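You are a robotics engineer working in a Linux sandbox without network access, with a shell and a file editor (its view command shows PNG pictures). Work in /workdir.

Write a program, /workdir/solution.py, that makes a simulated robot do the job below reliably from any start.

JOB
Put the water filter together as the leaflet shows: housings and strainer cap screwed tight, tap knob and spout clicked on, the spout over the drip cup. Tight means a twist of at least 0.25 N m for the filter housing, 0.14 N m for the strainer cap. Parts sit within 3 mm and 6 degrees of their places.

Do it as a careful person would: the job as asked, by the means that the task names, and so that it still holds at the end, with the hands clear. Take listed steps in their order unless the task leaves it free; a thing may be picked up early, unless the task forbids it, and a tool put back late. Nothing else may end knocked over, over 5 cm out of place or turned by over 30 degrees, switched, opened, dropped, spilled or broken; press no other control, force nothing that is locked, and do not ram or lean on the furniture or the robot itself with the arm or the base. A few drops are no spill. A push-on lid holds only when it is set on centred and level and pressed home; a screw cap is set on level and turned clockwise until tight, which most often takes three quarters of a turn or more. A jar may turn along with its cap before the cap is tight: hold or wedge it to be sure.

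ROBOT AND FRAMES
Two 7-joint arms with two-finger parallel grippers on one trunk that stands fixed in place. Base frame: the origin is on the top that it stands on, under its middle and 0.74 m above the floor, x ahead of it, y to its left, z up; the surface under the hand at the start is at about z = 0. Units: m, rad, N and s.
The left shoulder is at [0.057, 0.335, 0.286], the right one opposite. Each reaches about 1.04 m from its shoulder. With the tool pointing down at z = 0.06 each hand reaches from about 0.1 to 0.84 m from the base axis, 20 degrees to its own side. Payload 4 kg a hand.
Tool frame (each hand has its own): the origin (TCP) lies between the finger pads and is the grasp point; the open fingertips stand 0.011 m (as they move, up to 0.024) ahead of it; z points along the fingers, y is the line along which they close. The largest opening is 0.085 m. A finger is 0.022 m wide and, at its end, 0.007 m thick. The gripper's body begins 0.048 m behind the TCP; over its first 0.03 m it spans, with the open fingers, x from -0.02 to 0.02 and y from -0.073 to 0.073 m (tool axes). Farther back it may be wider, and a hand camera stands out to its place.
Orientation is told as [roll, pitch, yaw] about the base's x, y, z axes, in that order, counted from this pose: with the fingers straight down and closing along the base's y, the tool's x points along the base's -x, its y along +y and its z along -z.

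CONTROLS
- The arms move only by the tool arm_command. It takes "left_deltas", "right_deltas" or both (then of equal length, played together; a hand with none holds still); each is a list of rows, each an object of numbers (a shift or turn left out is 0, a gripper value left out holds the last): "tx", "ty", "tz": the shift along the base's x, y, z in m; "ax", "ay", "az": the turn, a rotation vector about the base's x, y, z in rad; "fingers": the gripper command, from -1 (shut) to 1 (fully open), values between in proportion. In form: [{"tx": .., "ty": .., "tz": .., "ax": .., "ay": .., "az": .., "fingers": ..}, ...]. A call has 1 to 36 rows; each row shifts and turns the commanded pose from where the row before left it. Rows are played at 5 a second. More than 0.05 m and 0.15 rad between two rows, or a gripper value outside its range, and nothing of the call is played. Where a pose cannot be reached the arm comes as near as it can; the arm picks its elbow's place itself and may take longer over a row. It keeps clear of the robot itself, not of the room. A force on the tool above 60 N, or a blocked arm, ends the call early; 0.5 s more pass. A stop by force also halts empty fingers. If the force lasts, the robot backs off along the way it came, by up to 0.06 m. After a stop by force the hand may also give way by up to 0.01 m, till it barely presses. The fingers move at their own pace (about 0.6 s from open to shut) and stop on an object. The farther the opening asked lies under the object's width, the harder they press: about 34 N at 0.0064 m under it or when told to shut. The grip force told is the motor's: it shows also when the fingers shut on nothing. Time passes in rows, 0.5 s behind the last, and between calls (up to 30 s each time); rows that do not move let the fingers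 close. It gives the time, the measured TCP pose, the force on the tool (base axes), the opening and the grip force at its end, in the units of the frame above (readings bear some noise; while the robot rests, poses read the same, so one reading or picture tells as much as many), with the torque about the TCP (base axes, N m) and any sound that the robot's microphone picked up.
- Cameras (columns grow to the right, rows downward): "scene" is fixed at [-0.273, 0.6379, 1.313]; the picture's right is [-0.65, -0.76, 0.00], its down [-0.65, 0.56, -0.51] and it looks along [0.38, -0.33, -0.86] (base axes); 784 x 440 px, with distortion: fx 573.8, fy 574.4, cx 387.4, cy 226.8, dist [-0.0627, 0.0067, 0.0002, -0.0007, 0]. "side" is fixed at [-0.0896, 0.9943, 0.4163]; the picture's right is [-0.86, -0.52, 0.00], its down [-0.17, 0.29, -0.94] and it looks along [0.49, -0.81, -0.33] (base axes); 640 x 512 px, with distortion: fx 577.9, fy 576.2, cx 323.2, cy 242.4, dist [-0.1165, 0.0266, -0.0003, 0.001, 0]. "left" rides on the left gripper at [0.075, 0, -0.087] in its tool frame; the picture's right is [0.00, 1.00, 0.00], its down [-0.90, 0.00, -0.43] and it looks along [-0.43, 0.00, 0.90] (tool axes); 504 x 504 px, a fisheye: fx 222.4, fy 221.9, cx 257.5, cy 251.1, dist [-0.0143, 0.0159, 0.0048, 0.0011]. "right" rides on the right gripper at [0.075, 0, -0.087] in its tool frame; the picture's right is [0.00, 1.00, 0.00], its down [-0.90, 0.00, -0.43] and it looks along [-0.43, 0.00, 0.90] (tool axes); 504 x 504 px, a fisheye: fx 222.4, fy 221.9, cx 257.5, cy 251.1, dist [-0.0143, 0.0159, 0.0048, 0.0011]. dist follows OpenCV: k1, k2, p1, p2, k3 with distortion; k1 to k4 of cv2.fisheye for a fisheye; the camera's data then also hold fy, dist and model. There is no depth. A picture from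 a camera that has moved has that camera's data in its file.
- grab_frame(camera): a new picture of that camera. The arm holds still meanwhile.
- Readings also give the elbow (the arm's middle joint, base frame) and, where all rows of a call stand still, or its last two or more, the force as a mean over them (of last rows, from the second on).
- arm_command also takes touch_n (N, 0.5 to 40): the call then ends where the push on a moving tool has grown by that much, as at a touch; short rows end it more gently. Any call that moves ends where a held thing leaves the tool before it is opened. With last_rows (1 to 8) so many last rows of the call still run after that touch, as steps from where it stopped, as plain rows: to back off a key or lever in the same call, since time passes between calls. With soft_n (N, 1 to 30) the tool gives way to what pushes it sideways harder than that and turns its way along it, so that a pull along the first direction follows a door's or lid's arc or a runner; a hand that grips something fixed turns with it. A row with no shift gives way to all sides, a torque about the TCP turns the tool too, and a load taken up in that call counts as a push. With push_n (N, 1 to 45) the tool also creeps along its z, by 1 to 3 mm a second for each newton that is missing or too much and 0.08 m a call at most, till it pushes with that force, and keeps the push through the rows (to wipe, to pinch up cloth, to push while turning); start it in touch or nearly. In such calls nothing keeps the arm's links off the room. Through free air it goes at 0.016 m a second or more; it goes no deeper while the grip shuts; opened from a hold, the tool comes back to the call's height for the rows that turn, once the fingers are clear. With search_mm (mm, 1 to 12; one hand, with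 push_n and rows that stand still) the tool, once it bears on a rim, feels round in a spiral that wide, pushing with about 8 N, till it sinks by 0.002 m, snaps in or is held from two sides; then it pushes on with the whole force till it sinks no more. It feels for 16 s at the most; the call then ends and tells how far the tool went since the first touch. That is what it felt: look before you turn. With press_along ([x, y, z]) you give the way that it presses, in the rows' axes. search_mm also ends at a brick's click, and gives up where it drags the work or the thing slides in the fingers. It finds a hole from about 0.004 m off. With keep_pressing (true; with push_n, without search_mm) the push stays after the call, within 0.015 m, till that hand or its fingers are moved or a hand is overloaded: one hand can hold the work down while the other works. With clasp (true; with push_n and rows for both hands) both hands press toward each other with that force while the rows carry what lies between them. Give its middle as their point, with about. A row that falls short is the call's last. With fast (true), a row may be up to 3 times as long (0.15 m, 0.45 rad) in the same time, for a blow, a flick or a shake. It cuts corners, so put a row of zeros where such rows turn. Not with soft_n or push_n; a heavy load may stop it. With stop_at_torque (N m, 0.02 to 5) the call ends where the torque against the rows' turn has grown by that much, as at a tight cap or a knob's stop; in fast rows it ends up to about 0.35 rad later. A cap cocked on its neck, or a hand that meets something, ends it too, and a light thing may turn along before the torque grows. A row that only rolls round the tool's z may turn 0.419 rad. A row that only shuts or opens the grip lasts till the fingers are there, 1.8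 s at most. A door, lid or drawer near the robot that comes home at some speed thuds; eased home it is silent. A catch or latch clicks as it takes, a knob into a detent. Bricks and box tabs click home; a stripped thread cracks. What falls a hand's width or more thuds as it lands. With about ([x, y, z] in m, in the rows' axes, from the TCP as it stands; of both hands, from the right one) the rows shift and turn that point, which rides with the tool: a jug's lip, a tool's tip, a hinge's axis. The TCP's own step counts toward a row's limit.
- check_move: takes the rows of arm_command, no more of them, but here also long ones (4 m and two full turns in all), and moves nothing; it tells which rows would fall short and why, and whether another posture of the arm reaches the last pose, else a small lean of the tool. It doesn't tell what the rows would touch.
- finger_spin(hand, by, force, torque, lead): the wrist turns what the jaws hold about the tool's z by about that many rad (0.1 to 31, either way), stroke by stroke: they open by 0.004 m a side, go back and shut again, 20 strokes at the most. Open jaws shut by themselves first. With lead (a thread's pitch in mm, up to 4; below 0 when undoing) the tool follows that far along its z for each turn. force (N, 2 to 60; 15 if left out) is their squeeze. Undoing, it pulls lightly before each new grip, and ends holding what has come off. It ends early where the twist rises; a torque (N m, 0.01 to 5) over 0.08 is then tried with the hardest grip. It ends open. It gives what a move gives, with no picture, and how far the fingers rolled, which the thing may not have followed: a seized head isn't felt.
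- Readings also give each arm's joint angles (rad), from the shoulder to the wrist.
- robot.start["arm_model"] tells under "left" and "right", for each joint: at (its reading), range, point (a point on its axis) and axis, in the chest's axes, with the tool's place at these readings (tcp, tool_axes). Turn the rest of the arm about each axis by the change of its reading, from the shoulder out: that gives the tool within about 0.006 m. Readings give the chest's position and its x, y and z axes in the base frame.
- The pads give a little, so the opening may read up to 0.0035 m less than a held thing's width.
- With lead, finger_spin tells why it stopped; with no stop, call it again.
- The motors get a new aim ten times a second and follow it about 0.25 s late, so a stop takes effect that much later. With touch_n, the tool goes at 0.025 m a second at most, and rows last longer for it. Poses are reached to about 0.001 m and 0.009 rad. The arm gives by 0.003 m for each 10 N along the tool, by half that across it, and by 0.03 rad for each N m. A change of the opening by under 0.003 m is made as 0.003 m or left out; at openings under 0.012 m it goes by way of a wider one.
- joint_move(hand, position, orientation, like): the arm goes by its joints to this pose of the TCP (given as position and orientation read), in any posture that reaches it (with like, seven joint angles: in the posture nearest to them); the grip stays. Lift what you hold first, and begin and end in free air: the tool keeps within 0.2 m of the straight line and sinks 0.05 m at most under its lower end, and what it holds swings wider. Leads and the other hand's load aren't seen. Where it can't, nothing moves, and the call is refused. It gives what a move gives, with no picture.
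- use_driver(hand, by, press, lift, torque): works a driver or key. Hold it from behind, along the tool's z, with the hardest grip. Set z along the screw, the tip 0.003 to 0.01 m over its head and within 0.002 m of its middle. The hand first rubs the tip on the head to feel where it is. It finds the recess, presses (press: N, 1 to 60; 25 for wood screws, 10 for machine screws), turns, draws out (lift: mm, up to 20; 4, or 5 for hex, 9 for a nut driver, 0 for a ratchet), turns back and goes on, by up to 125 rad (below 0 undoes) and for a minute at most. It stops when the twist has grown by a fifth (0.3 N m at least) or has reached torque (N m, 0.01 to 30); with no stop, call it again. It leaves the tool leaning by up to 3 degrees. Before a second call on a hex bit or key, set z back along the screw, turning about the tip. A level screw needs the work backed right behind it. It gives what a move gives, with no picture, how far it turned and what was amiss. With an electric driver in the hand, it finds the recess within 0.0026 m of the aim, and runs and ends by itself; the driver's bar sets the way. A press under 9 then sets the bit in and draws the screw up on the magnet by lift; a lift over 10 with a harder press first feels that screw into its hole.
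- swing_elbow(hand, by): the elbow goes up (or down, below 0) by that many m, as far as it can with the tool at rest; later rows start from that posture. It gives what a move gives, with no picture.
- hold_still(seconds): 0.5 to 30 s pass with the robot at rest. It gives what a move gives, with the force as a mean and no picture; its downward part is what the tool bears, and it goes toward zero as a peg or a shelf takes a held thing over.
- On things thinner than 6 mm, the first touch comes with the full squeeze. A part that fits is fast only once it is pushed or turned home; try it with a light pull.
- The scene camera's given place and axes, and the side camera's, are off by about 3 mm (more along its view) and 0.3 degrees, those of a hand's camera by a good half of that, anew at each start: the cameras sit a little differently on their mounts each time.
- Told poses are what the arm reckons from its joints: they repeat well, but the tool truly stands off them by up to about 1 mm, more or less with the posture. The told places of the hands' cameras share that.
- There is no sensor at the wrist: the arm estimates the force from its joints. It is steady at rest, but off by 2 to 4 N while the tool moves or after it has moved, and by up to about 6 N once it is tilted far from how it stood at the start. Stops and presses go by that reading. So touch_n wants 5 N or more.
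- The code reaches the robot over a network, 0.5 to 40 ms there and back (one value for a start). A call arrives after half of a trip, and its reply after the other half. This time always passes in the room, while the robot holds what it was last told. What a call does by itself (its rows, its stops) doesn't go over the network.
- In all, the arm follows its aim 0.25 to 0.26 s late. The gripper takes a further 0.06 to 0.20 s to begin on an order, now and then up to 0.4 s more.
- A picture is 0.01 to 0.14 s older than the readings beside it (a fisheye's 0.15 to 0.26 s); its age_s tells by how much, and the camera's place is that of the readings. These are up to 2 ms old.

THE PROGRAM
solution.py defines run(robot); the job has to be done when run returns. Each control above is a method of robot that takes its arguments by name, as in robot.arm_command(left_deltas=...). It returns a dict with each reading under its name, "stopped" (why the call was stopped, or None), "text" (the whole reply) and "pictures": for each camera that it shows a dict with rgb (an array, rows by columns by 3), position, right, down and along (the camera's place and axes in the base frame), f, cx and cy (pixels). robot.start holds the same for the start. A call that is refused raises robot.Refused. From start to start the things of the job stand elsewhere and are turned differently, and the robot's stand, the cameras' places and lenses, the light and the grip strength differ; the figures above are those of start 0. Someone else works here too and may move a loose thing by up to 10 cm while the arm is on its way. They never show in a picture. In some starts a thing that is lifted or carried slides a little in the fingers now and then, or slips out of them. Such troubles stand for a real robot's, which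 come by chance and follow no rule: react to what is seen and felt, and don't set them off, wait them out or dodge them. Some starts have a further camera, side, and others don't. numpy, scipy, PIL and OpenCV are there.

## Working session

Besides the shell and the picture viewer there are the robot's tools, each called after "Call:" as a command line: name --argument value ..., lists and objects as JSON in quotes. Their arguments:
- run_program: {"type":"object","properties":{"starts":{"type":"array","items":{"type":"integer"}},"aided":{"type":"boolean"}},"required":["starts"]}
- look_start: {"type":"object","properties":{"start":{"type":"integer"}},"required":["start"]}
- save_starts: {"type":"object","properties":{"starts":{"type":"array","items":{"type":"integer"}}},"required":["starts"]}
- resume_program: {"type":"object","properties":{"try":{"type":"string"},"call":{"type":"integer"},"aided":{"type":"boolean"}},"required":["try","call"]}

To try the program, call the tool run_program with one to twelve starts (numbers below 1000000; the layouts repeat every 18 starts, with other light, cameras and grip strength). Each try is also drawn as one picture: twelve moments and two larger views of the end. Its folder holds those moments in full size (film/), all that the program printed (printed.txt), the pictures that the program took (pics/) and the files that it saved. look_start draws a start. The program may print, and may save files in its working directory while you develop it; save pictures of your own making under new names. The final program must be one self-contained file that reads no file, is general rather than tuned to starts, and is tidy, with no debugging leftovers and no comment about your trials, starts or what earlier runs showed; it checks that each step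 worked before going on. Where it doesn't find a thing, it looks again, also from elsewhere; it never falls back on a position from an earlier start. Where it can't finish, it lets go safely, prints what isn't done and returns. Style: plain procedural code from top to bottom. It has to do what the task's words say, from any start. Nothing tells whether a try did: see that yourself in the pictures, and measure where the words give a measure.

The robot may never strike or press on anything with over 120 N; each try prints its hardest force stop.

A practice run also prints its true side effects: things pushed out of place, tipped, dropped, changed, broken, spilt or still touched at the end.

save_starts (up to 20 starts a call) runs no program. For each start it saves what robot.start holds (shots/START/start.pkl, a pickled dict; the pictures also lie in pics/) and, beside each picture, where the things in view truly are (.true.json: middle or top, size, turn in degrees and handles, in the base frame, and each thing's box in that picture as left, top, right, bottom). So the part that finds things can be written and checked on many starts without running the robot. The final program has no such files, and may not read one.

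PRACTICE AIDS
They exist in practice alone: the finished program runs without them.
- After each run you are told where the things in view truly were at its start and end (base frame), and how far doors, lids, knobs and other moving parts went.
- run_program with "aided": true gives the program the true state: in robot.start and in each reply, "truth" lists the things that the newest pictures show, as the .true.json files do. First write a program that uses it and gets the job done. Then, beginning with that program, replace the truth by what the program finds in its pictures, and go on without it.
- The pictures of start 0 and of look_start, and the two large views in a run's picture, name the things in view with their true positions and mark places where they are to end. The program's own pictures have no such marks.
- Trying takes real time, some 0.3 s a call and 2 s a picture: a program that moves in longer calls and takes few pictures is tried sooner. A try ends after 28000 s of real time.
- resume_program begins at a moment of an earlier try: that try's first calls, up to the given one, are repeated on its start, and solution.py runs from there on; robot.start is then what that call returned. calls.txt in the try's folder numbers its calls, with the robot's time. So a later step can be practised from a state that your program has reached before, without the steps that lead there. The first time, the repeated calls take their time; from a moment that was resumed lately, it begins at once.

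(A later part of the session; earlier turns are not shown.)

```bash
cd /workdir; cat src/h_look.py
```

```text
# ---------------------------------------------------------------- keeping track of things

# Places and headings of the left hand for looking over the table; the right hand mirrors them.
LOOKOUTS = [[(.35, .15, .33, -1.57), (.24, .08, .33, -2.6), (.5, .1, .35, 0),
             (.48, .38, .35, .3), (.33, .4, .33, 1.57), (.16, .46, .42, 2.9)],
            [(.3, .42, .33, 2.2), (.45, .4, .33, 1), (.42, .25, .33, -.5), (.3, .02, .33, -1.2), (.2, .15, .33, -2.9)]]
# The plainest parts are sought first, so that the others are not mistaken for them.
SEARCH_ORDER = ('carbon cartridge', 'mineral cartridge', 'knob', 'ring', 'cap', 'spout',
                'sediment cartridge', 'housing', 'cup', 'strainer')


def lookouts(hand, tour):
    side = W['arm'][hand]['side']
    return [pose((x, side * y, z), spin(Z, np.pi + side * heading) @ DOWN) for x, y, z, heading in LOOKOUTS[tour]]


def look_around(hand, place):
    """Pictures of one place from three sides, taken by turning the hand about its own axis as near to it as is safe."""
    shoulder = W['arm'][hand]['shoulder'] * (1, 1, 0)
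    balls = np.vstack([finger_balls(OPEN), hand_balls(OPEN), *load_balls(hand)])
    for inward, height in itertools.product((0, .06, .12, .18), (.2, .26, .33)):
        out = (place + inward * unit((.25, -.1, 0) - place)) * (1, 1, 0) - shoulder
        q = inverse(hand, pose(shoulder + unit(out) * np.clip(np.linalg.norm(out), .27, .6) + height * Z, DOWN))[0]
        goals = np.array([np.r_[q[:6], roll * np.sign(joints(hand)[6] + 1e-6)] for roll in (2.1, 0, -2.1)])
        if clearance(hand, goals, balls, room(load(hand))).min() > .02:
            return [look(hand) for goal in goals if make_way(hand) and travel_by_joints(hand, goal)]
    return []


def forget(things):
    W['things'] = [thing for thing in W['things'] if not any(thing is gone for gone in things)]


def loose_parts():
    return [thing for thing in W['things'] if thing['kind'] in SEARCH_ORDER and 'seat' not in thing and 'held' not in thing]


def missing(kind):
    return sum(step[0] == kind for step in STEPS) - len(things_of(kind))


def move_base(T):
    W['base']['pose'] = T
    for thing in W['things']:
        if 'seat' in thing:
            thing['pose'] = T @ thing['seat']


def find_base(scan):
    found = find_large('base', scan, circle(120))
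    if found and 'base' not in W:
        W['base'] = found[0]
        W['things'] += found
        calibrate(W['base'], STANDING, scan['views'], scan['screens'])
    elif found:
        move_base(found[0]['pose'])
    return bool(found)


def high_side(ring, views):
    """The direction in which the pictures show a ring to have caught on its socket's rim, or None."""
    options, others = [dict(ring, pose=T) for T in ring['pose'] @ HANGING], screens(ring)
    shares = [fit(option, views, (.001, .001, .001, .05, .05, .05), others) for option in options]
    flat = fit(dict(ring), views, (.002, .002, .001, .005, .005, .005), others)
    hangs = max(shares) > max(flat, KINDS['ring']['sure'])
    return -unit(options[np.argmax(shares)]['pose'][:3, 2] * (1, 1, 0)) if hangs else None


def sits(thing, views):
    """Whether the pictures show a part on its seat and the right way up, as far as they can show it."""
    if 'fast' in thing and (thing['kind'] not in CLICKS or thing.get('heard')):
        return True
    seen, others, views = dict(thing), screens(thing), views_near(views, middle(thing))
    if thing['kind'] == 'strainer':
        return np.median(light_in_neck(views) or [1]) > .52
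    views = [view for view in views if in_sight(thing, view, others) > .3]
    if not views:
        return True
    share = fit(seen, views, (.002, .002, .001, .005, .005, .005), others) / KINDS[thing['kind']]['sure']
    flipped = 'mouth' in KINDS[thing['kind']] and right_way_round(seen, views, others) < 0
    hangs = thing['kind'] == 'ring' and high_side(thing, views) is not None
    there = share > (.6 if thing['kind'] == 'spout' else .7) and apart(seen['pose'], thing['pose']) < .005
    return there and not (flipped or hangs)


def check_seats(views):
    """Forgets the parts that are no longer on their seats."""
    forget([thing for thing in W['things'] if 'seat' in thing and not sits(thing, views)])


def survey(views=()):
    """Finds everything afresh, and looks from other places and right up to the edges if something stays unseen."""
    views = list(views)
    for tour, margin in enumerate((.025, -.005)):
        for hand in (W['hand'], other(W['hand'])):
            if width(hand) > .02:
                play(hand, fingers(0))
            views += [look(hand) for T in lookouts(hand, tour) if travel(hand, T)]
            W['hand'] = hand
        if not things_of('leaflet'):
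            W['things'] += find_large('leaflet', make_scan(views, (.3, -.5), (.9, .4)), np.arange(-.3, .31, .03))
            W['table'] = find_table(make_scan(views, (-.22, -1), (.86, .86)))
        scan = make_scan(views, W['table'][0] + margin, W['table'][1] - margin)
        if not find_base(scan):
            continue
        forget(things_of('tray'))
        scan['maps'].clear()
        W['things'] += find_large('tray', scan, circle(120)[:60], 2)
        check_seats(views)
        for thing in loose_parts():
            settle(thing, views_near(views, middle(thing)), screens(thing))
            if thing['match'] < KINDS[thing['kind']]['sure']:
                forget([thing])
        for level, kind in itertools.product(('sure', 'least'), SEARCH_ORDER):
            find_parts(kind, scan, missing(kind), level)
        for ring in things_of('ring'):
            note_rails(ring)
        if not any(missing(kind) for kind in SEARCH_ORDER):
            break


def note_rails(ring):
    """A ring that lies raised on a tray rests on two rails."""
    for tray in things_of('tray'):
        if covers(tray, ring['pose'][:3, 3]) and ring['pose'][2, 3] > .012:
            forget([rails for rails in things_of('rails') if apart(rails['pose'], ring['pose']) < .04])
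            W['things'].append(dict(kind='rails', pose=pose((*ring['pose'][:2, 3], 0), tray['pose'][:3, :3])))


def find_again(thing):
    """Seeks a part that is no longer where it was: nearby first, then all over the table."""
    forget([thing])
    place = middle(thing)
    low, high = np.maximum(place[:2] - .19, W['table'][0] + .025), np.minimum(place[:2] + .19, W['table'][1] - .025)
    W['hand'] = min(HANDS, key=lambda hand: np.linalg.norm(place - W['arm'][hand]['shoulder']) + .1 * (hand != W['hand']))
    views = look_around(W['hand'], place)
    if len(views) < 2 or not find_parts(thing['kind'], make_scan(views, low, high), 1, 'sure'):
        survey(views)


def follow_base(view, around, least=.42):
    """Fits the base to a picture, most closely around one place on it; False if it is not where it was."""
    base = dict(kind='base', pose=on_base(np.eye(4)))
    base['pose'][2, 3], others = 0, screens(W['base'])
    if fit(base, [view], (.01, .01, .0007, .003, .003, .05), others, (7, 5, 3, 2, 2), pose(around)) < least:
        return in_sight(base, view, others) < .12
    move_base(base['pose'])
    return True


def find_base_again(hand):
    views = []
    for T in sorted(lookouts(hand, 0), key=lambda T: apart(T, W['base']['pose']))[:4]:
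        views += [look(hand)] if travel(hand, T) else []
    centre = W['base']['pose'][:2, 3]
    return find_base(make_scan(views, centre - .35, centre + .35))


def follow_parts(view, target):
    """Fits the loose parts around the target to a picture, and gives the first that is not where it was.

    A part that was missed here before and then found again from several sides is taken on trust.
    """
    for thing in sorted(loose_parts(), key=lambda thing: apart(thing['pose'], target['pose'])):
        others, seen = screens(thing), dict(thing)
        if thing is target or (apart(thing['pose'], target['pose']) < .16 and in_sight(thing, view, others) > .7):
            settle(seen, [view], others, (7, 5, 3, 2, 2))
            share = seen['match'] / KINDS[thing['kind']]['sure']
            if share > (.6 if thing is target else .9):
                thing.update(seen)
                if thing['kind'] == 'ring':
                    note_rails(thing)
            elif (share < .3 or thing is target) and not doubts(thing):
                return thing
    return None


def look_from_side(thing, hand):
    """The free hand's picture of the held part, taken across the pads as nearly as there is room for, in a list."""
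    free, place = other(hand), middle(thing)
    R = np.array([spin(Z, heading) @ spin(Y, lean) @ spin(Z, roll) @ DOWN
                  for heading, lean, roll in itertools.product(circle(24), (1.3, 1.1, .9), circle(4))])
    T = pose(place - R @ (CAMERA + .26 * Z), R)
    goals, slack = inverse(free, T)
    holder = arm_solids(hand, joints(hand)) + arm_solids(hand, inverse(hand, raised(tool(hand), -.12))[0])
    space = clearance(free, goals, np.vstack([finger_balls(OPEN), hand_balls(OPEN)]), room() + holder).min(1)
    cameras = carry(T, [CAMERA])[:, 0]
    cost = np.abs(goals - joints(free)).max(1) - 4 * np.abs(R[:, :, 2] @ tool(hand)[:3, 1]) - 20 * space
    usable = [i for i in np.argsort(cost) if slack[i] > .1 and space[i] > .02
              and unhidden(place[None], cameras[i], screens(thing) + TRUNK).all()]
    return [look(free)] if any(travel_by_joints(free, goals[i]) for i in usable[:3]) else []


def follow_load(thing, hand, views):
    """Fits the held part to pictures, and tells whether they show it as it was gripped.

    It may have slid down or swung between the pads, but that has to show clearly.
    """
    T, kind = tool(hand), thing['kind']
    pads, others, sure = backed(T, -.015), screens(thing), KINDS[kind]['sure']
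    turns = (.1, .05, .05) if kind == 'ring' else (.004, .03, .004)
    thing['pose'] = T @ thing['gripped']
    gripped, shown = core(thing), sum(in_sight(thing, view, others) for view in views) + .01
    options = [(max(.5 * sure, match(thing, views, others)), thing['pose'])]
    downs = unit(-np.array([T[2, :3], thing['gripped'][:3, :3] @ thing['taken from'][2, :3]]) * (1, 0, 1))
    slides = [0 * Z] + [length * down for down in downs[:1 + (downs[0] @ downs[1] < .95)] for length in (.006, .011, .016)]
    for slide, angle in itertools.product(slides, (0, .15, -.15, .35, -.35)):
        slid = dict(thing, pose=shifted(thing['pose'], T[:3, :3] @ slide))
        seen = dict(thing, pose=pads @ pose(R=spin(X if kind == 'ring' else Y, angle)) @ np.linalg.inv(pads) @ slid['pose'])
        share = fit(seen, views, (.001, .001, .001, *turns), others, (7, 5, 3, 2, 2), pads)
        # A pose gains nothing by hiding the edges that do not match.
        share -= max(0, share - .4 * sure) * max(0, 1 - sum(in_sight(seen, view, others) for view in views) / shown)
        moved = np.linalg.norm(core(seen) - core(slid), axis=1).max()
        options.append((share - (.1 * slide.any() + .3 * moved / (moved + .008)) / len(views) ** 2, seen['pose']))
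        if len(options) == 2 and len(views) == 1 and options[1][0] > .9 * sure:
            break
    share, thing['pose'] = max(options, key=lambda option: option[0])
    thing['held'] = np.linalg.inv(T) @ thing['pose']
    return share > .6 * sure and np.linalg.norm(core(thing) - gripped, axis=1).max() < .007


def calibrate_hand(hand):
    """Looks at the base from all round, once for each hand, which shows exactly where its camera sits."""
    if hand in W['calibrated']:
        return
    views, base, before = look_around(hand, W['base']['pose'][:3, 3]), dict(W['base']), dict(W['mount'])
    calibrate(base, (.02, .02, .0003, .005, .005, .1), views, screens(W['base']))
    if len(views) == 3 and match(base, views, screens(W['base'])) > .3:
        W['calibrated'].add(hand)
    else:
        W['mount'] = before
```

```bash
cd /workdir; cat src/j_job.py
```

```text
# ---------------------------------------------------------------- handling parts

def holds(hand, thing):
    return width(hand) > thing['across'] - .004


def rise(hand):
    line(hand, raised(tool(hand), max(0, HIGH + .024 - tool(hand)[2, 3])))


def withdraw(hand):
    """Draws the open hand back along its fingers and up."""
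    T = tool(hand)
    feel(hand, backed(T, .02), force=12)
    line(hand, backed(T, NEAR))
    line(hand, over(T))


def sink(hand, height):
    """Lowers the tool gently until it bears, at most to this height."""
    feel(hand, raised(tool(hand), height - tool(hand)[2, 3]), .002, 6, .006)


def press(hand, force, **options):
    play(hand, [{}] * 6, push_n=force, press_along=[0, 0, -1], **options)


def approach(thing, hand, T, opening=None):
    """Brings the fingers to a part, looking at it on the way; False if that has to be planned anew."""
    calibrate_hand(hand)
    grip, start = np.linalg.inv(thing['pose']) @ T, thing['pose']
    if not travel(hand, over(T)):
        W['failed'].append((hand, T))
        return False
    W['hand'] = hand
    play(hand, fingers(opening or KINDS[thing['kind']]['opening']))
    for back in (NEAR, 0)[int(apart(over(T), backed(T, NEAR)) < .04):]:
        gone = follow_parts(look(hand), thing)
        T = thing['pose'] @ grip
        changed = thing['pose'][:3, 2] @ start[:3, 2] < .99 or apart(thing['pose'], start) > .015
        if gone or changed or rate(hand, thing, T, .04, opening, .1) == np.inf:
            rise(hand)
            if gone:
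                W['gone'].append(gone)
                find_again(gone)
            elif not changed:
                W['failed'].append((hand, T))
            return False
        if back == 0:
            line(hand, backed(T, NEAR), .005)
        if feel(hand, backed(T, back)) > .0025:
            W['failed'].append((hand, T))
            withdraw(hand)
            return False
    return True


def nudge(thing):
    """Pushes or rolls a part out of a tight spot with the shut fingertips; False if there is no way to."""
    plan = plan_nudge(thing)
    if plan is None:
        return False
    hand, T, stroke, rolling = plan
    if approach(thing, hand, T, .001):
        if rolling:
            sink(hand, tool(hand)[2, 3] - .012)
            play(hand, rows_of(stroke, 0 * Z, .003), push_n=5, press_along=[0, 0, -1])
            # The fingertips leave slowly and square to its surface, or they would set it rolling back.
            line(hand, shifted(tool(hand), .004 * (Z + unit(stroke))), .0005)
        else:
            feel(hand, shifted(tool(hand), stroke), .004, 10)
            line(hand, shifted(tool(hand), -.005 * unit(stroke)))
        feel(hand, raised(tool(hand), .02), force=12)
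        withdraw(hand)
        find_again(thing)
    return True


def pick(thing, hand, T, across):
    """Grips a part and lifts it to the height of travel."""
    nominal = np.linalg.inv(T) @ thing['pose']
    if not approach(thing, hand, T):
        return False
    thing['across'], thing['taken from'], T = across, thing['pose'], tool(hand)
    play(hand, fingers(across - .01))
    if holds(hand, thing) and width(hand) < across + .004:
        thing['held'] = thing['gripped'] = np.linalg.inv(T) @ thing['pose']
        thing['held'][1, 3] = nominal[1, 3]
        if feel(hand, raised(T, .025), force=12) < .003 or not holds(hand, thing):
            line(hand, raised(T, lift_of(thing['kind'], thing['pose'])), .02)
            thing.pop('askew', None)
            return True
        line(hand, T, .005)
        del thing['held']
        if thing['kind'] in CLICKS and any(stands_at(thing, seat) for kind, _, seat in STEPS if kind == thing['kind']):
            thing['fast'] = True
    W['failed'].append((hand, T))
    play(hand, fingers(KINDS[thing['kind']]['opening']))
    withdraw(hand)
    if 'fast' not in thing:
        W['gone'].append(thing)
        find_again(thing)
    return False


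def aim(thing, goal, near):
    """The tool's pose that brings the held part to the goal, turned as little as may be from the pose near."""
    options = goal @ turns_of(thing['kind'], 180) @ np.linalg.inv(thing['held'])
    return options[(options[:, :3, :3] * near[:3, :3]).sum((1, 2)).argmax()]


def line_up(thing, hand, goal, seat, again):
    """Carries the held part to just over its seat, or else its goal, and gives the tool's pose for it there, or None."""
    for attempt in range(3):
        goal = goal if seat is None else on_base(seat)
        (cost,), (T,) = rate_site(hand, thing, goal, np.linalg.inv(thing['held'])[None], .3)
        lift = lift_of(thing['kind'], goal)
        if cost == np.inf or not holds(hand, thing):
            return None
        if not travel(hand, raised(T, lift)):
            W['failed'].append((hand, T))
            continue
        for height, lower in ((lift, .028), (.028, .012)):
            view = look(hand)
            if not holds(hand, thing):
                return None
            if height == lift and (not follow_load(thing, hand, [view]) or thing['kind'] == 'spout' or again or attempt):
                follow_load(thing, hand, look_from_side(thing, hand) + [look(hand)])
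            if seat is not None and not follow_base(view, goal[:3, 3], .42 if height == lift and not attempt else .25):
                line(hand, raised(T, lift))
                find_base_again(hand)
                break
            goal = goal if seat is None else on_base(seat)
            before, T = T, aim(thing, goal, T)
            if apart(T, before) > .004 and rate(hand, thing, T, lift, margin=.1) == np.inf:
                line(hand, raised(before, lift))
                break
            line(hand, raised(T, height), .005)
            if lower < .02:
                return T
            if feel(hand, raised(T, lower)) > .003:
                line(hand, raised(T, lift))
                break
    return None


def set_down(hand, T, beyond, short, search):
    """Lowers the held part from just over T until it bears, feeling for its hole if told to and if it stays too high."""
    height, W['clicked'] = T[2, 3], False
    if feel(hand, raised(T, .006), .004) < .002:
        feel(hand, raised(T, -beyond), .002, 6, beyond + .002)
    if search and tool(hand)[2, 3] > height + short:
        press(hand, 9, search_mm=5)
        sink(hand, height - beyond)
    return tool(hand)[2, 3] < height + short or W['clicked']


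def click_home(hand):
    """Presses the held part on, and tells whether it clicked or at least withstands a light pull."""
    for force in (24, 32):
        if not W['clicked']:
            press(hand, force)
    # The first pull only takes the push off.
    return W['clicked'] or all(feel(hand, raised(tool(hand), .008), .001, 8) > .004 for _ in range(2))


def put(thing, hand, goal, seat=None):
    """Sets the held part down, on its way or on its seat, and lets go; False if it is still held or was lost."""
    kind, drop, clicks = thing['kind'], 0, seat is not None and thing['kind'] in CLICKS
    if seat is not None:
        drop = LET_GO.get(kind, 0)
    elif kind == 'spout' and goal[2, 2] > .99 and covers(W['base'], goal[:3, 3]):
        seat, drop = pose(SPOUT_SEAT[:3, 3], on_base(np.eye(4))[:3, :3].T @ goal[:3, :3]), .003
    for attempt in range(3):
        T = line_up(thing, hand, goal, None if seat is None else raised(seat, drop), attempt > 0)
        if T is None:
            break
        beyond = .016 if seat is None else .012 if kind == 'ring' else 0 if drop else .004
        short = .016 if seat is None else SHORT.get(kind, .008) - drop * (kind == 'spout')
        down = set_down(hand, T, beyond, short, seat is not None and kind != 'ring')
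        if down and holds(hand, thing) and (not clicks or click_home(hand)):
            thing['pose'] = goal if seat is None else on_base(seat)
            if clicks:
                thing.update(fast=True, heard=W['clicked'])
            elif kind == 'spout' and drop:
                thing['pose'] = thing['pose'] @ LOOSE
            del thing['held']
            play(hand, fingers(KINDS[kind]['opening']))
            withdraw(hand)
            return True
        feel(hand, raised(tool(hand), .03), force=15)
        line(hand, raised(T, lift_of(kind, goal)))
    return False


def put_aside(thing, hand):
    """Gets rid of a part that could not be fitted in the grip that it has; if it fell, everything is sought anew."""
    spots = [spot for lying in (False, True) for spot in free_spots(thing, lying, 3)] if holds(hand, thing) else []
    if any(holds(hand, thing) and put(thing, hand, spot) for spot in spots + [thing['taken from']]):
        return
    let_go(hand)
    survey(look_around(hand, tool(hand)[:3, 3]))


def let_go(hand):
    """Lowers what the hand still holds until it rests on something, and leaves it there."""
    thing = load(hand)
    if thing and holds(hand, thing):
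        feel(hand, raised(tool(hand), .02 - tool(hand)[2, 3]), force=6)
        play(hand, fingers(KINDS[thing['kind']]['opening']))
        withdraw(hand)
    forget([thing])
    rise(hand)


def fetch(kind, seat):
    """Brings a part of this kind to its seat or one stage nearer to it; False if no way to is seen.

    One that blocks the seat comes first.
    """
    parts = [thing for thing in loose_parts() if thing['kind'] == kind]
    place = solids_of([dict(kind=kind, pose=on_base(seat))])
    parts = [thing for thing in parts if gap(core(thing), place).min() < min(KINDS[kind]['radius'], .02) + .005] or parts
    plans = [(thing, plan_move(thing, on_base(seat))) for thing in parts]
    plans = [(plan[0], thing, *plan[1:]) for thing, plan in plans if plan]
    if not plans:
        return any(nudge(thing) for thing in parts)
    _, thing, hand, T, across, spot = min(plans, key=lambda plan: plan[0])
    where = (on_base(seat), seat) if spot is None else (spot,)
    if pick(thing, hand, T, across):
        if not put(thing, hand, *where):
            put_aside(thing, hand)
        elif kind == 'spout' and thing['pose'][2, 2] < .9:
            find_again(thing)
    return True


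# ---------------------------------------------------------------- making parts fast

def come_over(thing, grip, opening, strokes, across=0 * Z):
    """Brings an open hand over a part on the base, and gives the hand, its pose at the part and its stroke, or None."""
    for attempt in range(3):
        plan = plan_twist(thing, grip, opening, strokes, across)
        if plan is None:
            break
        hand, T, stroke = plan
        calibrate_hand(hand)
        if not travel(hand, over(T)):
            W['failed'].append((hand, T))
            continue
        W['hand'] = hand
        play(hand, fingers(opening))
        view = look(hand)
        if not follow_base(view, thing['pose'][:3, 3], .25 if attempt else .42):
            find_base_again(hand)
            continue
        seen = dict(thing)
        if thing['kind'] in THREADS and fit(seen, [view], (.002, .002, .0005, .003, .003, .003), screens(thing)) < .3:
            break
        T[:2, 3] = seen['pose'][:2, 3]
        line(hand, over(T), .005)
        return hand, T, stroke
    return None


def unhook(ring, high):
    """Draws the high side of a ring off its socket's rim with one fingertip, and pushes the ring down with both."""
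    plan = come_over(ring, backed(pose(.0025 * Z, DOWN), tip(.049)), .049, [5], high)
    if plan:
        hand, T, _ = plan
        feel(hand, shifted(T, .024 * Z - .009 * high))
        sink(hand, T[2, 3] + .012)
        play(hand, [{}] * 3 + rows_of(.01 * high, 0 * Z, .001), push_n=8, press_along=[0, 0, -1])
        feel(hand, raised(T, -.001), .003, 10)
        # The fingers open wide first, or they might take the ring up with them.
        play(hand, rows_of(.003 * Z, 0 * Z, .003) + fingers(.07))
        line(hand, raised(T, .03), .01)
        rise(hand)


def height_of_top(hand, about):
    """Feels with the shut fingertips how high the top of the part under the hand is."""
    play(hand, fingers(0))
    ahead = -(finger_balls(0)[:, :3] @ tool(hand)[2, :3]).min()
    feel(hand, pose((*about[:2], about[2] + .01 + ahead), tool(hand)[:3, :3]))
    sink(hand, about[2] - .004 + ahead)
    height = tool(hand)[2, 3] - ahead
    withdraw(hand)
    return height


def screw(thing):
    """Turns a housing or the cap clockwise, stroke by stroke, and tells whether it is tight."""
    spec, (pitch, tight), turns = KINDS[thing['kind']], THREADS[thing['kind']], thing.get('turns', 0)
    across, home = 2 * spec['radius'], raised(thing['seat'], -pitch * (TURNS - turns))
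    grip = backed(pose((spec['half'] - .018 - pitch * (TURNS - turns)) * Z, DOWN), tip(across))
    plan = come_over(thing, grip, spec['opening'], (160, 125, 90, 60, 40))
    if plan is None:
        return False
    hand, T, stroke = plan
    going, stops, told = feel(hand, raised(T, pitch * (TURNS - turns))) < .003, 0, tool(hand)
    while going and stops < 2 and turns < TURNS + 1.5:
        start = raised(T, pitch * max(0, TURNS - turns))
        line(hand, start, told=told)
        play(hand, fingers(across - .008))
        before, going = tool(hand), abs(width(hand) - across) < .004
        if going:
            sinking = -pitch * np.clip(TURNS - turns, 0, stroke / 2 / np.pi) * Z
            free = play(hand, rows_of(sinking, -stroke * Z, .01), stop_at_torque=tight)
            told = pose(start[:3, 3] + sinking, spin(Z, -stroke) @ start[:3, :3]) if free else tool(hand)
            gained = -turn_between(before[:3, :3], tool(hand)[:3, :3])[2]
            turns, stops = turns + gained / 2 / np.pi, 0 if free else 1 if gained > .6 else stops + 1
            if gained > 1:
                # The part has swung the hand about the thread's true axis: the next stroke is centred on that.
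                R = spin(Z, -gained)[:2, :2]
                T[:2, 3] = np.linalg.solve(np.eye(2) - R, tool(hand)[:2, 3] - R @ before[:2, 3])
        play(hand, fingers(spec['opening']))
    withdraw(hand)
    done = stops >= 2 and abs(turns - TURNS) < .5
    if going and not done:
        # The turns do not add up, so the part's height has to tell how far down its thread it is.
        top = on_base(home)[:3, 3] + spec['half'] * Z
        left = np.clip((height_of_top(hand, top) - top[2]) / pitch, 0, TURNS)
        done, turns = left < 1, TURNS - left
    thing['turns'] = TURNS if done else min(turns, TURNS)
    thing['seat'] = raised(home, pitch * (TURNS - thing['turns']))
    return done


def finish(thing, step):
    """Presses or screws down a part that stands on its seat, and counts the step as done once it is seen to be."""
    kind, _, seat = STEPS[step]
    thing.setdefault('seat', seat)
    move_base(W['base']['pose'])
    if kind in THREADS and screw(thing):
        for part in W['things']:
            if 'seat' in part and np.allclose(part['seat'][:2, 3], seat[:2, 3]):
                part['fast'] = True
    move_base(W['base']['pose'])
    for tries_left in (2, 1, 0):
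        view = look(W['hand'])
        if not follow_base(view, thing['pose'][:3, 3], .33):
            find_base_again(W['hand'])
        high = high_side(thing, [view]) if kind == 'ring' and tries_left else None
        if high is None:
            break
        unhook(thing, high)
    if not sits(thing, [view]):
        find_again(thing)
    elif 'fast' in thing or kind not in THREADS:
        thing['step'] = step


# ---------------------------------------------------------------- the job

def steps_left():
    return sorted(set(range(len(STEPS))) - {thing.get('step') for thing in W['things']})


def advance(step):
    """Does the next thing that a step of the leaflet needs; False if nothing could be tried."""
    kind, _, seat = STEPS[step]
    for thing in things_of(kind):
        upright = (abs(thing['pose'][2, 2]) if 'either_way' in KINDS[kind] else thing['pose'][2, 2]) > .98
        if stands_at(thing, seat) and upright and (kind not in CLICKS or 'fast' in thing):
            finish(thing, step)
            return True
    return fetch(kind, seat)


def assemble():
    """Works through the leaflet, always at the first step that is not done, and looks the filter over at the end."""
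    effort, step = np.zeros(len(STEPS)), None
    while steps_left() and effort.max() < 20:
        if step != steps_left()[0]:
            step, W['failed'] = steps_left()[0], []
        effort[step] += 1
        if not advance(step):
            effort[step] += 5
            W['gone'] += [dict(thing) for thing in loose_parts() if thing['kind'] == STEPS[step][0]]
            survey()
        if not steps_left():
            check_seats(look_around(W['hand'], on_base(pose((*CUP_RING, 0)))[:3, 3]))


def run(robot):
    W.clear()
    W.update(robot=robot, now=robot.start, things=[], gone=[], failed=[], hand='left', calibrated=set(), clicked=False,
             mount={hand: np.eye(4) for hand in HANDS}, table=np.array([(-.1, -.6), (.66, .42)]))
    load_arms(robot.start)
    try:
        for hand in HANDS:
            play(hand, fingers(0) + rows_of(max(0, .33 - tool(hand)[2, 3]) * Z, 0 * Z, .03))
        survey()
        if 'base' in W:
            assemble()
    except robot.Refused as refusal:
        print('The robot refused a move:', refusal)
        let_go(W['hand'])
    for hand in HANDS:
        park(hand)
    left = [STEPS[step][1] for step in steps_left()]
    print('Not fitted: ' + ', '.join(left) if left else 'The water filter is put together.')
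```

```bash
cd /workdir; cat src/b_things.py src/d_find.py
```

```text
# ---------------------------------------------------------------- the things

# Weights on the logarithms of red, green and blue: the sum drops by about 1 on leaving that colour.
WHITE, PALE, BLACK, GREY = (0, 0, 2.5), (0, 0, 5), (0, -1.4, 0), (0, -2.5, 0)
RED, TEAL, BLUE, BRASS, GREEN = (1.6, -1.6, 0), (-1.3, .6, .7), (-.6, -1.6, 2.2), (5, 1, -6), (-4, 8, -4)
PAPER, CHROME = (4, 0, 0), (4, -8, 4)


def outline(points, tangent, colour, face=(0, 0, 0), wall=(0, 0, 0), radius=0):
    """Rows of point, tangent, face normal, wall normal, colour and radius.

    A row is an edge in a picture if just one of face and wall is turned to the camera;
    a row with a radius is the side of a tube and always is.
    """
    return np.hstack([np.broadcast_to(np.array(a, float), (len(points), 3)) for a in (points, tangent, face, wall, colour)]
                     + [np.full((len(points), 1), radius)])


def rim(x, y, z, radius, colour, up=1, solid=True, n=28):
    """A circle with the colour inside it, or outside it if the radius is negative."""
    out = spin(Z, circle(n)) @ X
    return outline((x, y, z) + abs(radius) * out, np.sign(radius) * up * np.cross(Z, out), colour, up * Z, out * solid)


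def tube(points, radius, colour):
    tangent = unit(np.gradient(points, axis=0))
    return np.vstack([outline(points, way * tangent, colour, radius=radius) for way in (1, -1)])


def drum(low, high, radius, colour):
    axis = np.linspace((0, 0, low + .003), (0, 0, high - .003), max(2, int((high - low) / .006)))
    rounded = radius - .0003
    return np.vstack([rim(0, 0, high, rounded, colour), rim(0, 0, low, rounded, colour, -1), tube(axis, radius, colour)])


def hoop(z, half, radius, colour):
    """A band around a drum, of which only the near half shows."""
    out, sides = spin(Z, circle(16)) @ X, np.outer(z + np.linspace(-.8, .8, 2 + int(half / .003)) * half, Z)
    rims = [outline((z + up * half) * Z + radius * out, up * np.cross(Z, out), colour, wall=out) for up in (1, -1)]
    return np.vstack([tube(sides, radius, colour), *rims])


def panel(x, y, z, half_x, half_y, colour, step, solid=False):
    rows = []
    for out, along in ((X, Y), (Y, -X), (-X, -Y), (-Y, X)):
        depth, length = np.abs([out, along]) @ (half_x, half_y, 0)
        offsets = np.linspace(-1, 1, max(2, int(2 * length / step)))[:, None] * (length - min(step, length) / 2)
        rows.append(outline((x, y, z) + out * depth + offsets * along, along, colour, Z, out * solid))
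    return np.vstack(rows)


def reframe(rows, T):
    return np.hstack([carry(T, rows[:, :3]), (rows[:, 3:12].reshape(-1, 3) @ T[:3, :3].T).reshape(-1, 9), rows[:, 12:]])


def hold(low, high, across, yaws=(0,), frame=np.eye(4)):
    """A stretch of the frame's z axis to grip, the width there, and the frame turned to each way the pads may face."""
    return low, high, across, frame @ pose(R=spin(Z, np.radians(yaws)))


def round_part(radius, length, rows, sure, **more):
    """sure: from this match on a picture surely shows it, below least surely not. holds: where it may be gripped."""
    half = length / 2
    return dict(dict(radius=radius, half=half, outline=np.vstack(rows), sure=sure, least=.7 * sure,
                     solids=[post(0, 0, -half, half, radius)], opening=2 * radius + .011,
                     holds=[hold(max(-half, half - .023), half, 2 * radius)]), **more)


def cartridge(colour, hole, sure):
    holes = [rim(0, 0, end * .047, .007, hole, end, False, 12) for end in (1, -1)]
    return round_part(.017, .095, [drum(-.047, .047, .0167, colour), *holes], sure, either_way=True)


# Places on the base, in its own frame: x runs along it, and z counts from the table.
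DECK = .036
SOCKETS = [(x, .034) for x in (-.12, -.04, .04)]
NECK, TAP, CUP_RING, SPOUT_SOCKET = (-.12, -.05), (.04, -.05), (.13, -.038), (.13, .042)

# The spout's own frame stands at the foot of its stem, and its outlet lies toward -x.
GOOSENECK = np.array([(0, 0, z) for z in np.arange(.06, .1, .006)]
                     + [(-.03 + .03 * np.cos(a), 0, .101 + .03 * np.sin(a)) for a in np.linspace(0, np.pi / 2, 8)]
                     + [(x, 0, .131) for x in np.arange(-.036, -.062, -.006)]
                     + [(-.065 - .015 * np.sin(a), 0, .116 + .015 * np.cos(a)) for a in np.linspace(0, np.pi / 2, 5)]
                     + [(-.08, 0, z) for z in (.11, .104, .098)])
# A finger that went under the spout's neck would hook it on the way up.
ARCH = box((-.04, 0, .068), (.047, .008, .068))
# How a ring hangs when it has caught on its socket's rim, seen from where it should lie; its high side is toward +x.
HANGING = pose(R=spin(Z, circle(8))) @ pose((-.001, 0, .0105), spin(Y, -.38))
SPOUT_ON_TRAY = pose((.101, -.06, .004), spin(Y, -.035))
SPOUT_SEAT = pose((*SPOUT_SOCKET, .0375), spin(Z, np.pi / 2))
# Until it is clicked on, the spout leans toward its outlet in its socket.
LOOSE = pose(.001 * X, spin(Y, -.08))
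# How it lies across the cup when it has toppled with its foot in the socket's mouth.
TOPPLED = pose(.016 * Z, spin(Y, -.96))
BOARD = pose((.0765, 0, .1325), spin(Y, -np.pi / 3))

# A part's own frame stands at its middle, with z up as it is fitted.
KINDS = {
    'ring': round_part(.0275, .005, [tube(spin(Z, circle(32)) @ X * .025, .003, RED)], .5, either_way=True, opening=.015),
    'sediment cartridge': cartridge(WHITE, BLACK, .55),
    'carbon cartridge': cartridge(BLACK, GREY, .6),
    'mineral cartridge': cartridge(TEAL, BLACK, .45),
    'housing': round_part(.027, .106, [drum(.031, .053, .0272, PALE), drum(-.053, -.035, .0272, PALE),
                                       rim(0, 0, -.053, -.0225, PALE, -1, False)], .64,
                          opaque=[post(0, 0, .034, .05, .03)], mouth=(-1, .0225, .15)),
    'strainer': round_part(.0085, .032, [hoop(z, .0015, .0085, BRASS) for z in (-.013, 0, .013)], .35,
                           either_way=True, holds=[hold(-.016, .016, .017)], opening=.025,
                           blurred=hoop(0, .0145, .0088, BRASS), mapped=rim(0, 0, -.006, .011, BRASS, solid=False)),
    'cap': round_part(.018, .03, [drum(-.0145, .0147, .0179, BLACK)], .6, mouth=(-1, .0135, .33)),
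    'knob': round_part(.016, .022, [drum(-.0105, .011, .0157, BLUE)], .5, mouth=(-1, .0035, .2)),
    'cup': round_part(.024, .024, [rim(0, 0, end * .012, radius, WHITE, end, False)
                                   for end, radius in ((1, .024), (1, -.0205), (-1, .024))],
                      .52, mouth=(1, .0205, .13), side=drum(-.012, .012, .024, WHITE)),
    'spout': dict(outline=np.vstack([tube(GOOSENECK, .0047, CHROME), drum(.02, .054, .0105, CHROME)[28:],
                                     rim(0, 0, .0535, .0108, CHROME, solid=False, n=48)]),
                  side=np.vstack([tube(GOOSENECK, .0047, CHROME), tube(np.linspace(.003 * Z, .016 * Z, 4), .0055, CHROME),
                                  drum(.019, .054, .0105, CHROME)[::2],
                                  tube(np.linspace(.022 * Z, .05 * Z, 5), .0105, CHROME)]),
                  radius=.011, half=.068, sure=.4, least=.34, opening=.034,
                  holds=[hold(.088, .111, .01, (0, 180), pose(-.007 * X)), hold(.02, .052, .022, range(0, 360, 30)),
                         hold(.07, .1, .01, (60, 90, 120, -60, -90, -120)),
                         hold(.03, .062, .01, [*range(30, 180, 30), *range(-150, 0, 30)], pose(.131 * Z, spin(Y, -np.pi / 2)))],
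                  solids=[post(0, 0, 0, .056, .0115), post(0, 0, .056, .12, .006), post(-.08, 0, .09, .13, .006),
                          rod((0, 0, .11), (-.02, 0, .131), .007), rod((-.015, 0, .131), (-.08, 0, .131), .006)]),
    'base': dict(outline=np.vstack([panel(0, 0, DECK - .0037, .1667, .0771, PALE, .016, True),
                                    panel(-.04, -.0052, DECK, .0257, .0037, BLACK, .005),
                                    panel(.04, -.0052, DECK, .0257, .0037, TEAL, .005),
                                    *[rim(*place, .0536, .0182, GREY, solid=False, n=20) for place in SOCKETS],
                                    *[rim(*place, .0497, .0046, WHITE, n=12) for place in SOCKETS],
                                    rim(*NECK, .0575, .0092, GREY, solid=False, n=16),
                                    rim(*CUP_RING, .0388, .028, GREY),
                                    rim(*SPOUT_SOCKET, .052, .0064, BLACK, solid=False, n=16)]),
                 solids=[box((0, 0, DECK / 2), (.1675, .0775, DECK / 2)), *[post(*s, DECK, .054, .022) for s in SOCKETS],
                         post(*NECK, DECK, .058, .014), post(*TAP, DECK, .048, .004), post(*CUP_RING, DECK, .041, .0285),
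                         post(*SPOUT_SOCKET, DECK, .053, .011)]),
    'tray': dict(outline=panel(0, 0, .012, .14, .11, GREEN, .016),
                 solids=[box((0, 0, .002), (.14, .11, .002))]
                 + [box((s * .138, 0, .006), (.002, .11, .006)) for s in (1, -1)]
                 + [box((0, s * .108, .006), (.14, .002, .006)) for s in (1, -1)]),
    'rails': dict(solids=[box((0, side * .009, .0085), (.031, .002, .0045)) for side in (1, -1)]),
    'leaflet': dict(outline=reframe(np.vstack([panel(0, 0, 0, .153, .21, PAPER, .025),
                                               panel(-.1075, -.1005, 0, .0345, .0755, GREY, .008)]), BOARD),
                    solids=[(BOARD @ pose((0, 0, -.06)), np.array([.155, .212, .062])),
                            box((.12, 0, .02), (.09, .212, .02))]),
}


# The leaflet's steps: the part, what it is called, and its pose on the base when it is set on.
STEPS = ([('ring', f'sealing ring {n}', pose((*place, .0385))) for n, place in enumerate(SOCKETS, 1)]
         + [(f'{name} cartridge', f'{name} cartridge', pose((*place, .0835)))
            for name, place in zip(('sediment', 'carbon', 'mineral'), SOCKETS)]
         + [('housing', f'housing {n}', pose((*place, .103))) for n, place in enumerate(SOCKETS, 1)]
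         + [('strainer', 'mesh strainer', pose((*NECK, .052))), ('cap', 'strainer cap', pose((*NECK, .064))),
            ('knob', 'tap knob', pose((*TAP, .051))), ('cup', 'drip cup', pose((*CUP_RING, .048))),
            ('spout', 'spout', SPOUT_SEAT)])

# Pitch of each thread and the twist that shows that it is tight; both have the same number of turns.
THREADS, TURNS = {'housing': (.003, .45), 'cap': (.002, .33)}, 3
CLICKS = ('knob', 'spout')
# How far above its seat a part is let go, where the fingers cannot follow it down.
LET_GO = {'ring': .024, 'strainer': .004}
# A part with a shallow seat that stays higher than this has landed on the seat's rim.
SHORT = {'ring': .003, 'housing': .003, 'cup': .003, 'knob': .004, 'cap': .005}


def solids_of(things, kinds=KINDS):
    return [(thing['pose'] @ T, half) for thing in things if thing['kind'] in kinds
            for T, half in KINDS[thing['kind']]['solids']]


def make_scan(views, low, high):
    return dict(views=views, area=np.array([low, high], float), maps={}, screens=solids_of(W['things'], ['leaflet']))


def things_of(kind):
    return [thing for thing in W['things'] if thing['kind'] == kind]


def covers(thing, p, margin=0.):
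    """Whether a point lies over the base or a tray."""
    half = KINDS[thing['kind']]['solids'][0][1]
    return (np.abs((p - thing['pose'][:3, 3]) @ thing['pose'][:3, :2]) < half[:2] + margin).all()


def floor_under(p):
    return max([0] + [height for kind, height in (('tray', .004), ('base', DECK)) for t in things_of(kind) if covers(t, p)])


def find_large(kind, scan, yaws, count=1):
    found = []
    for T in candidates(kind, pose(R=spin(Z, yaws)), scan, .005, count + 3):
        thing = dict(kind=kind, pose=T)
        thing['match'] = fit(thing, scan['views'], STANDING, scan['screens'], (8, 6, 5, 4, 3, 2))
        found.append(thing)
    kept = []
    for thing in sorted(found, key=lambda t: -t['match']):
        if thing['match'] > .25 and all(np.linalg.norm(thing['pose'][:3, 3] - t['pose'][:3, 3]) > .2 for t in kept):
            kept.append(thing)
    return kept[:count]


def find_table(scan):
    """The table's two corners: on each side, the first long straight edge on the way out from the robot."""
    flat = top_view(scan, 0, .005)
    grid = [scan['area'][0, axis] + .005 * np.arange(flat.shape[axis]) for axis in (0, 1)]
    inner = np.array([(-.03, -.5), (.62, .38)])
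    corners = np.zeros((2, 2))
    for axis, other, share in ((0, 1, 65), (1, 0, 35)):
        band = np.moveaxis(flat, axis, 0)[:, (grid[other] > inner[0, other]) & (grid[other] < inner[1, other])]
        step, where = np.percentile(np.abs(band[2:] - band[:-2]).sum(-1), share, axis=1), grid[axis][1:-1]
        for side, beyond in enumerate((inner[0, axis] - where, where - inner[1, axis])):
            strength = step * (beyond > 0)
            corners[side, axis] = where[np.argmin(np.where(strength > .4 * strength.max(), beyond, 9))]
    return corners


def stances_of(kind):
    """The ways a part can rest on a level surface at height 0, in groups that are searched together."""
    spec, yaws = KINDS[kind], spin(Z, circle(64))
    if kind == 'ring':
        return [pose((0, 0, .0105))[None], pose((0, 0, .0025))[None]]
    if kind == 'spout':
        return [pose(R=yaws @ spin(Y, -.035)), pose(.015 * Z, np.vstack([yaws @ spin(X, way * 1.645) for way in (1, -1)]))]
    return [pose((0, 0, spec['half']))[None], pose((0, 0, spec['radius']), yaws[:32:2] @ spin(Y, np.pi / 2))]


def leaning_spouts(tilt, floor):
    """The ways the spout can lean on something at this tilt, with its lowest point on the floor."""
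    R = np.vstack([spin(Z, circle(40)) @ spin(X, tilt) @ spin(Z, roll) for roll in circle(14)])
    return raised(pose(R=R), floor + .006 - (np.vstack([GOOSENECK, .004 * Z]) @ R[:, 2].T).min(0))


def views_near(views, p):
    """The nearest few pictures in which the robot does not hide this place."""
    def remoteness(view):
        return np.linalg.norm(eye(view)[:3, 3] - p) + 1 - sample(view, p[None, None])[1][0, 0]
    return sorted(views, key=remoteness)[:5]


def core(thing):
    """Points well inside the thing."""
    if thing['kind'] == 'ring':
        return carry(thing['pose'], spin(Z, circle(12)) @ X * .025)
    return np.vstack([carry(T, np.outer(np.linspace(-.8, .8, 5) * half[-1], Z)) for T, half in solids_of([thing])])


def middle(thing):
    return core(thing).mean(0)


def bottom(kind, T):
    """The height of a part's lowest point at this pose."""
    return min(S[2, 3] - abs(S[2, 2]) * half[1] - np.hypot(*S[2, :2]) * half[0]
               for S, half in solids_of([dict(kind=kind, pose=T)]))


def settle(thing, views, others, reaches=(4, 3, 2, 2)):
    """Fits a resting part to the pictures, trying also the ways of resting that look much like this one."""
    kind, T = thing['kind'], thing['pose']
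    if kind != 'spout' and abs(T[2, 2]) < .5 and not thing.get('askew'):
        T = pose(T[:3, 3], turn(np.cross(T[:3, 2], unit(T[:3, 2] * (1, 1, 0)))) @ T[:3, :3])
    options = [dict(thing, pose=T)] + [dict(thing, pose=T @ FLIP)] * (kind == 'housing')
    if kind == 'strainer':
        options += [dict(kind=kind, pose=shifted(stance, (*T[:2, 3], floor_under(T[:3, 3]))), askew=False)
                    for group in stances_of(kind) for stance in group[::2]]
    for option in options:
        spread = ASKEW if option.get('askew') else STANDING if abs(option['pose'][2, 2]) > .9 else LYING
        if len(views) == 1:
            spread = np.minimum(spread, (1, 1, .001, .03, .03, 1))
        option['match'] = fit(option, views, spread, others, reaches, pose(middle(option)))
    best = max(options, key=lambda option: option['match'])
    if kind == 'housing':
        # Its two ends differ little, so what earlier pictures showed still counts for half.
        lead = thing.get('lead', 0) / 2 + options[0]['match'] - options[1]['match']
        lead += .15 * right_way_round(options[0], views, others)
        best = dict(options[int(lead < 0)], lead=min(abs(lead), .2))
    elif 'mouth' in KINDS[kind] and right_way_round(best, views, others) < 0:
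        best['pose'] = best['pose'] @ FLIP
        best['match'] = match(best, views, others)
    thing.update(best)


def try_askew(thing, views, others):
    """Lets the part leave its level rest, if the pictures clearly show it leaning on something or raised."""
    if thing['kind'] == 'spout' and thing['pose'][2, 2] > .9:
        return
    free = dict(thing, askew=True)
    for reaches in ((7, 5, 4), (4, 3, 2, 2)):
        settle(free, views, others, reaches)
    tilt = np.arccos(min(1, abs(free['pose'][:3, 2] @ thing['pose'][:3, 2])))
    differs = thing['kind'] == 'spout' or tilt > .09 or abs(middle(free) - middle(thing))[2] > .004
    sunk = min(map(floor_under, core(free))) - bottom(free['kind'], free['pose'])
    free['match'] -= .04
    if free['match'] > thing['match'] and differs and sunk < (.006 if thing['kind'] == 'spout' and tilt > .09 else .002):
        thing.update(free)


def screens(without=None):
    """What can hide a thing from a camera."""
    return solids_of([thing for thing in W['things'] if thing is not without and thing['kind'] not in ('tray', 'rails')])


def stands_at(thing, seat):
    """Whether a part stands on this seat, however it is turned."""
    T = np.linalg.inv(W['base']['pose'] @ seat) @ thing['pose']
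    return np.hypot(*T[:2, 3]) < .005 and abs(T[2, 3]) < .013 and abs(T[2, 2]) > .93


def light_in_neck(views):
    """For each picture that looks into the neck, how light it is there beside the deck: an empty neck is dark."""
    ring, others = spin(Z, circle(8)) @ X, solids_of(W['things'], ['cap', 'housing', 'spout', 'leaflet'])
    points = carry(W['base']['pose'], np.array([(*NECK, .06) + .003 * ring, (*NECK, DECK) + .026 * ring]))
    shares = []
    for view in views:
        camera = eye(view)[:3, 3]
        colours, clear = sample(view, points)
        if unit(camera - points[0, 0])[2] > .8 and clear[0].min() > .99 and unhidden(points[0], camera, others).all():
            shares.append(np.median(colours[0, :, 1]) / np.median(colours[1, :, 1]))
    return shares


def within(thing, area):
    points = core(thing)
    return (np.abs(points[:, :2] - area.mean(0)) < np.ptp(area, axis=0) / 2).all() and points[:, 2].min() > 0


def has_room(thing):
    """Whether a part would be on its seat there, or clear of all that is known; one end of the spout may seem not to be."""
    seated = any(stands_at(thing, seat) for kind, _, seat in STEPS if kind == thing['kind'])
    gaps = np.sort(gap(core(thing), screens() + TRUNK))
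    return ((seated or (gaps[1] > 0 if thing['kind'] == 'spout' else gaps[0] > .001))
            and all(apart(thing['pose'], known['pose']) > .015 for known in things_of(thing['kind'])))


def doubts(thing):
    """How often a part of this kind was thought to be here and did not turn out to be."""
    return sum(gone['kind'] == thing['kind'] and apart(gone['pose'], thing['pose']) < .012 for gone in W['gone'])


def guesses_for(kind, scan, count):
    """Poses in which a part may be found, in rounds: on the table, on the base and, for the spout, between the two."""
    solids, trays = screens() + TRUNK, things_of('tray')
    seats = np.array([W['base']['pose'] @ seat for name, _, seat in STEPS if name == kind])
    for floor in (.002, DECK):
        poses = [T for stances in stances_of(kind)
                 for T in candidates(kind, raised(stances, floor), scan, .0025, count, solids)]
        poses = [raised(T, floor_under(T[:3, 3]) - floor) for T in poses if abs(floor_under(T[:3, 3]) - floor) < .01]
        if kind == 'ring':
            poses = [T for T in poses if T[2, 3] < floor + .006 or any(covers(tray, T[:3, 3]) for tray in trays)]
        if floor == DECK:
            poses += list(seats)
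        if floor == DECK and kind == 'ring':
            poses += [T for seat in seats for T in seat @ HANGING]
        if floor == DECK and kind == 'spout':
            poses += [*seats @ pose(R=spin(Z, circle(24))) @ LOOSE, *seats @ TOPPLED]
        if floor < DECK and kind == 'spout':
            poses += [tray['pose'] @ pose(R=R) @ SPOUT_ON_TRAY for tray in trays for R in spin(Z, circle(2))]
        yield poses
    around_base = np.clip(W['base']['pose'][:2, 3] + np.array([[-.28], [.28]]), *scan['area'])
    if kind == 'spout' and np.ptp(around_base, axis=0).min() > .15:
        scan = make_scan(scan['views'], *around_base)
        yield [T for tilt, floor in itertools.product((.97, 1.27, 1.57, 1.87, 2.17), (0, DECK))
               for T in candidates(kind, leaning_spouts(tilt, floor), scan, .0025, 5, solids)]


def find_parts(kind, scan, count, level):
    """Adds up to so many parts of one kind to the known things, if their match has this level: sure or least."""
    found = []
    for poses in guesses_for(kind, scan, 3 * count + 7) if count else ():
        fitted, others = [dict(kind=kind, pose=T) for T in poses], screens() + TRUNK
        for thing in fitted:
            settle(thing, views_near(scan['views'], middle(thing)), others)
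        for rank, thing in enumerate(sorted(fitted, key=lambda t: -t['match'])):
            if rank < count + 2 or (kind == 'spout' and abs(thing['pose'][2, 2]) < .9):
                try_askew(thing, views_near(scan['views'], middle(thing)), others)
            thing['match'] -= .15 * max(0, doubts(thing) - (thing['match'] > KINDS[kind]['sure']))
        for thing in sorted(fitted, key=lambda t: -t['match']):
            likely = thing['match'] > KINDS[kind][level] and within(thing, scan['area'])
            if len(found) < count and likely and has_room(thing):
                found.append(thing)
                W['things'].append(thing)
        if len(found) == count:
            return found
    if kind == 'strainer' and count and min(light_in_neck(scan['views']), default=0) > .6:
        found = [dict(kind=kind, pose=W['base']['pose'] @ seat) for name, _, seat in STEPS if name == kind]
        W['things'] += found
    return found
```

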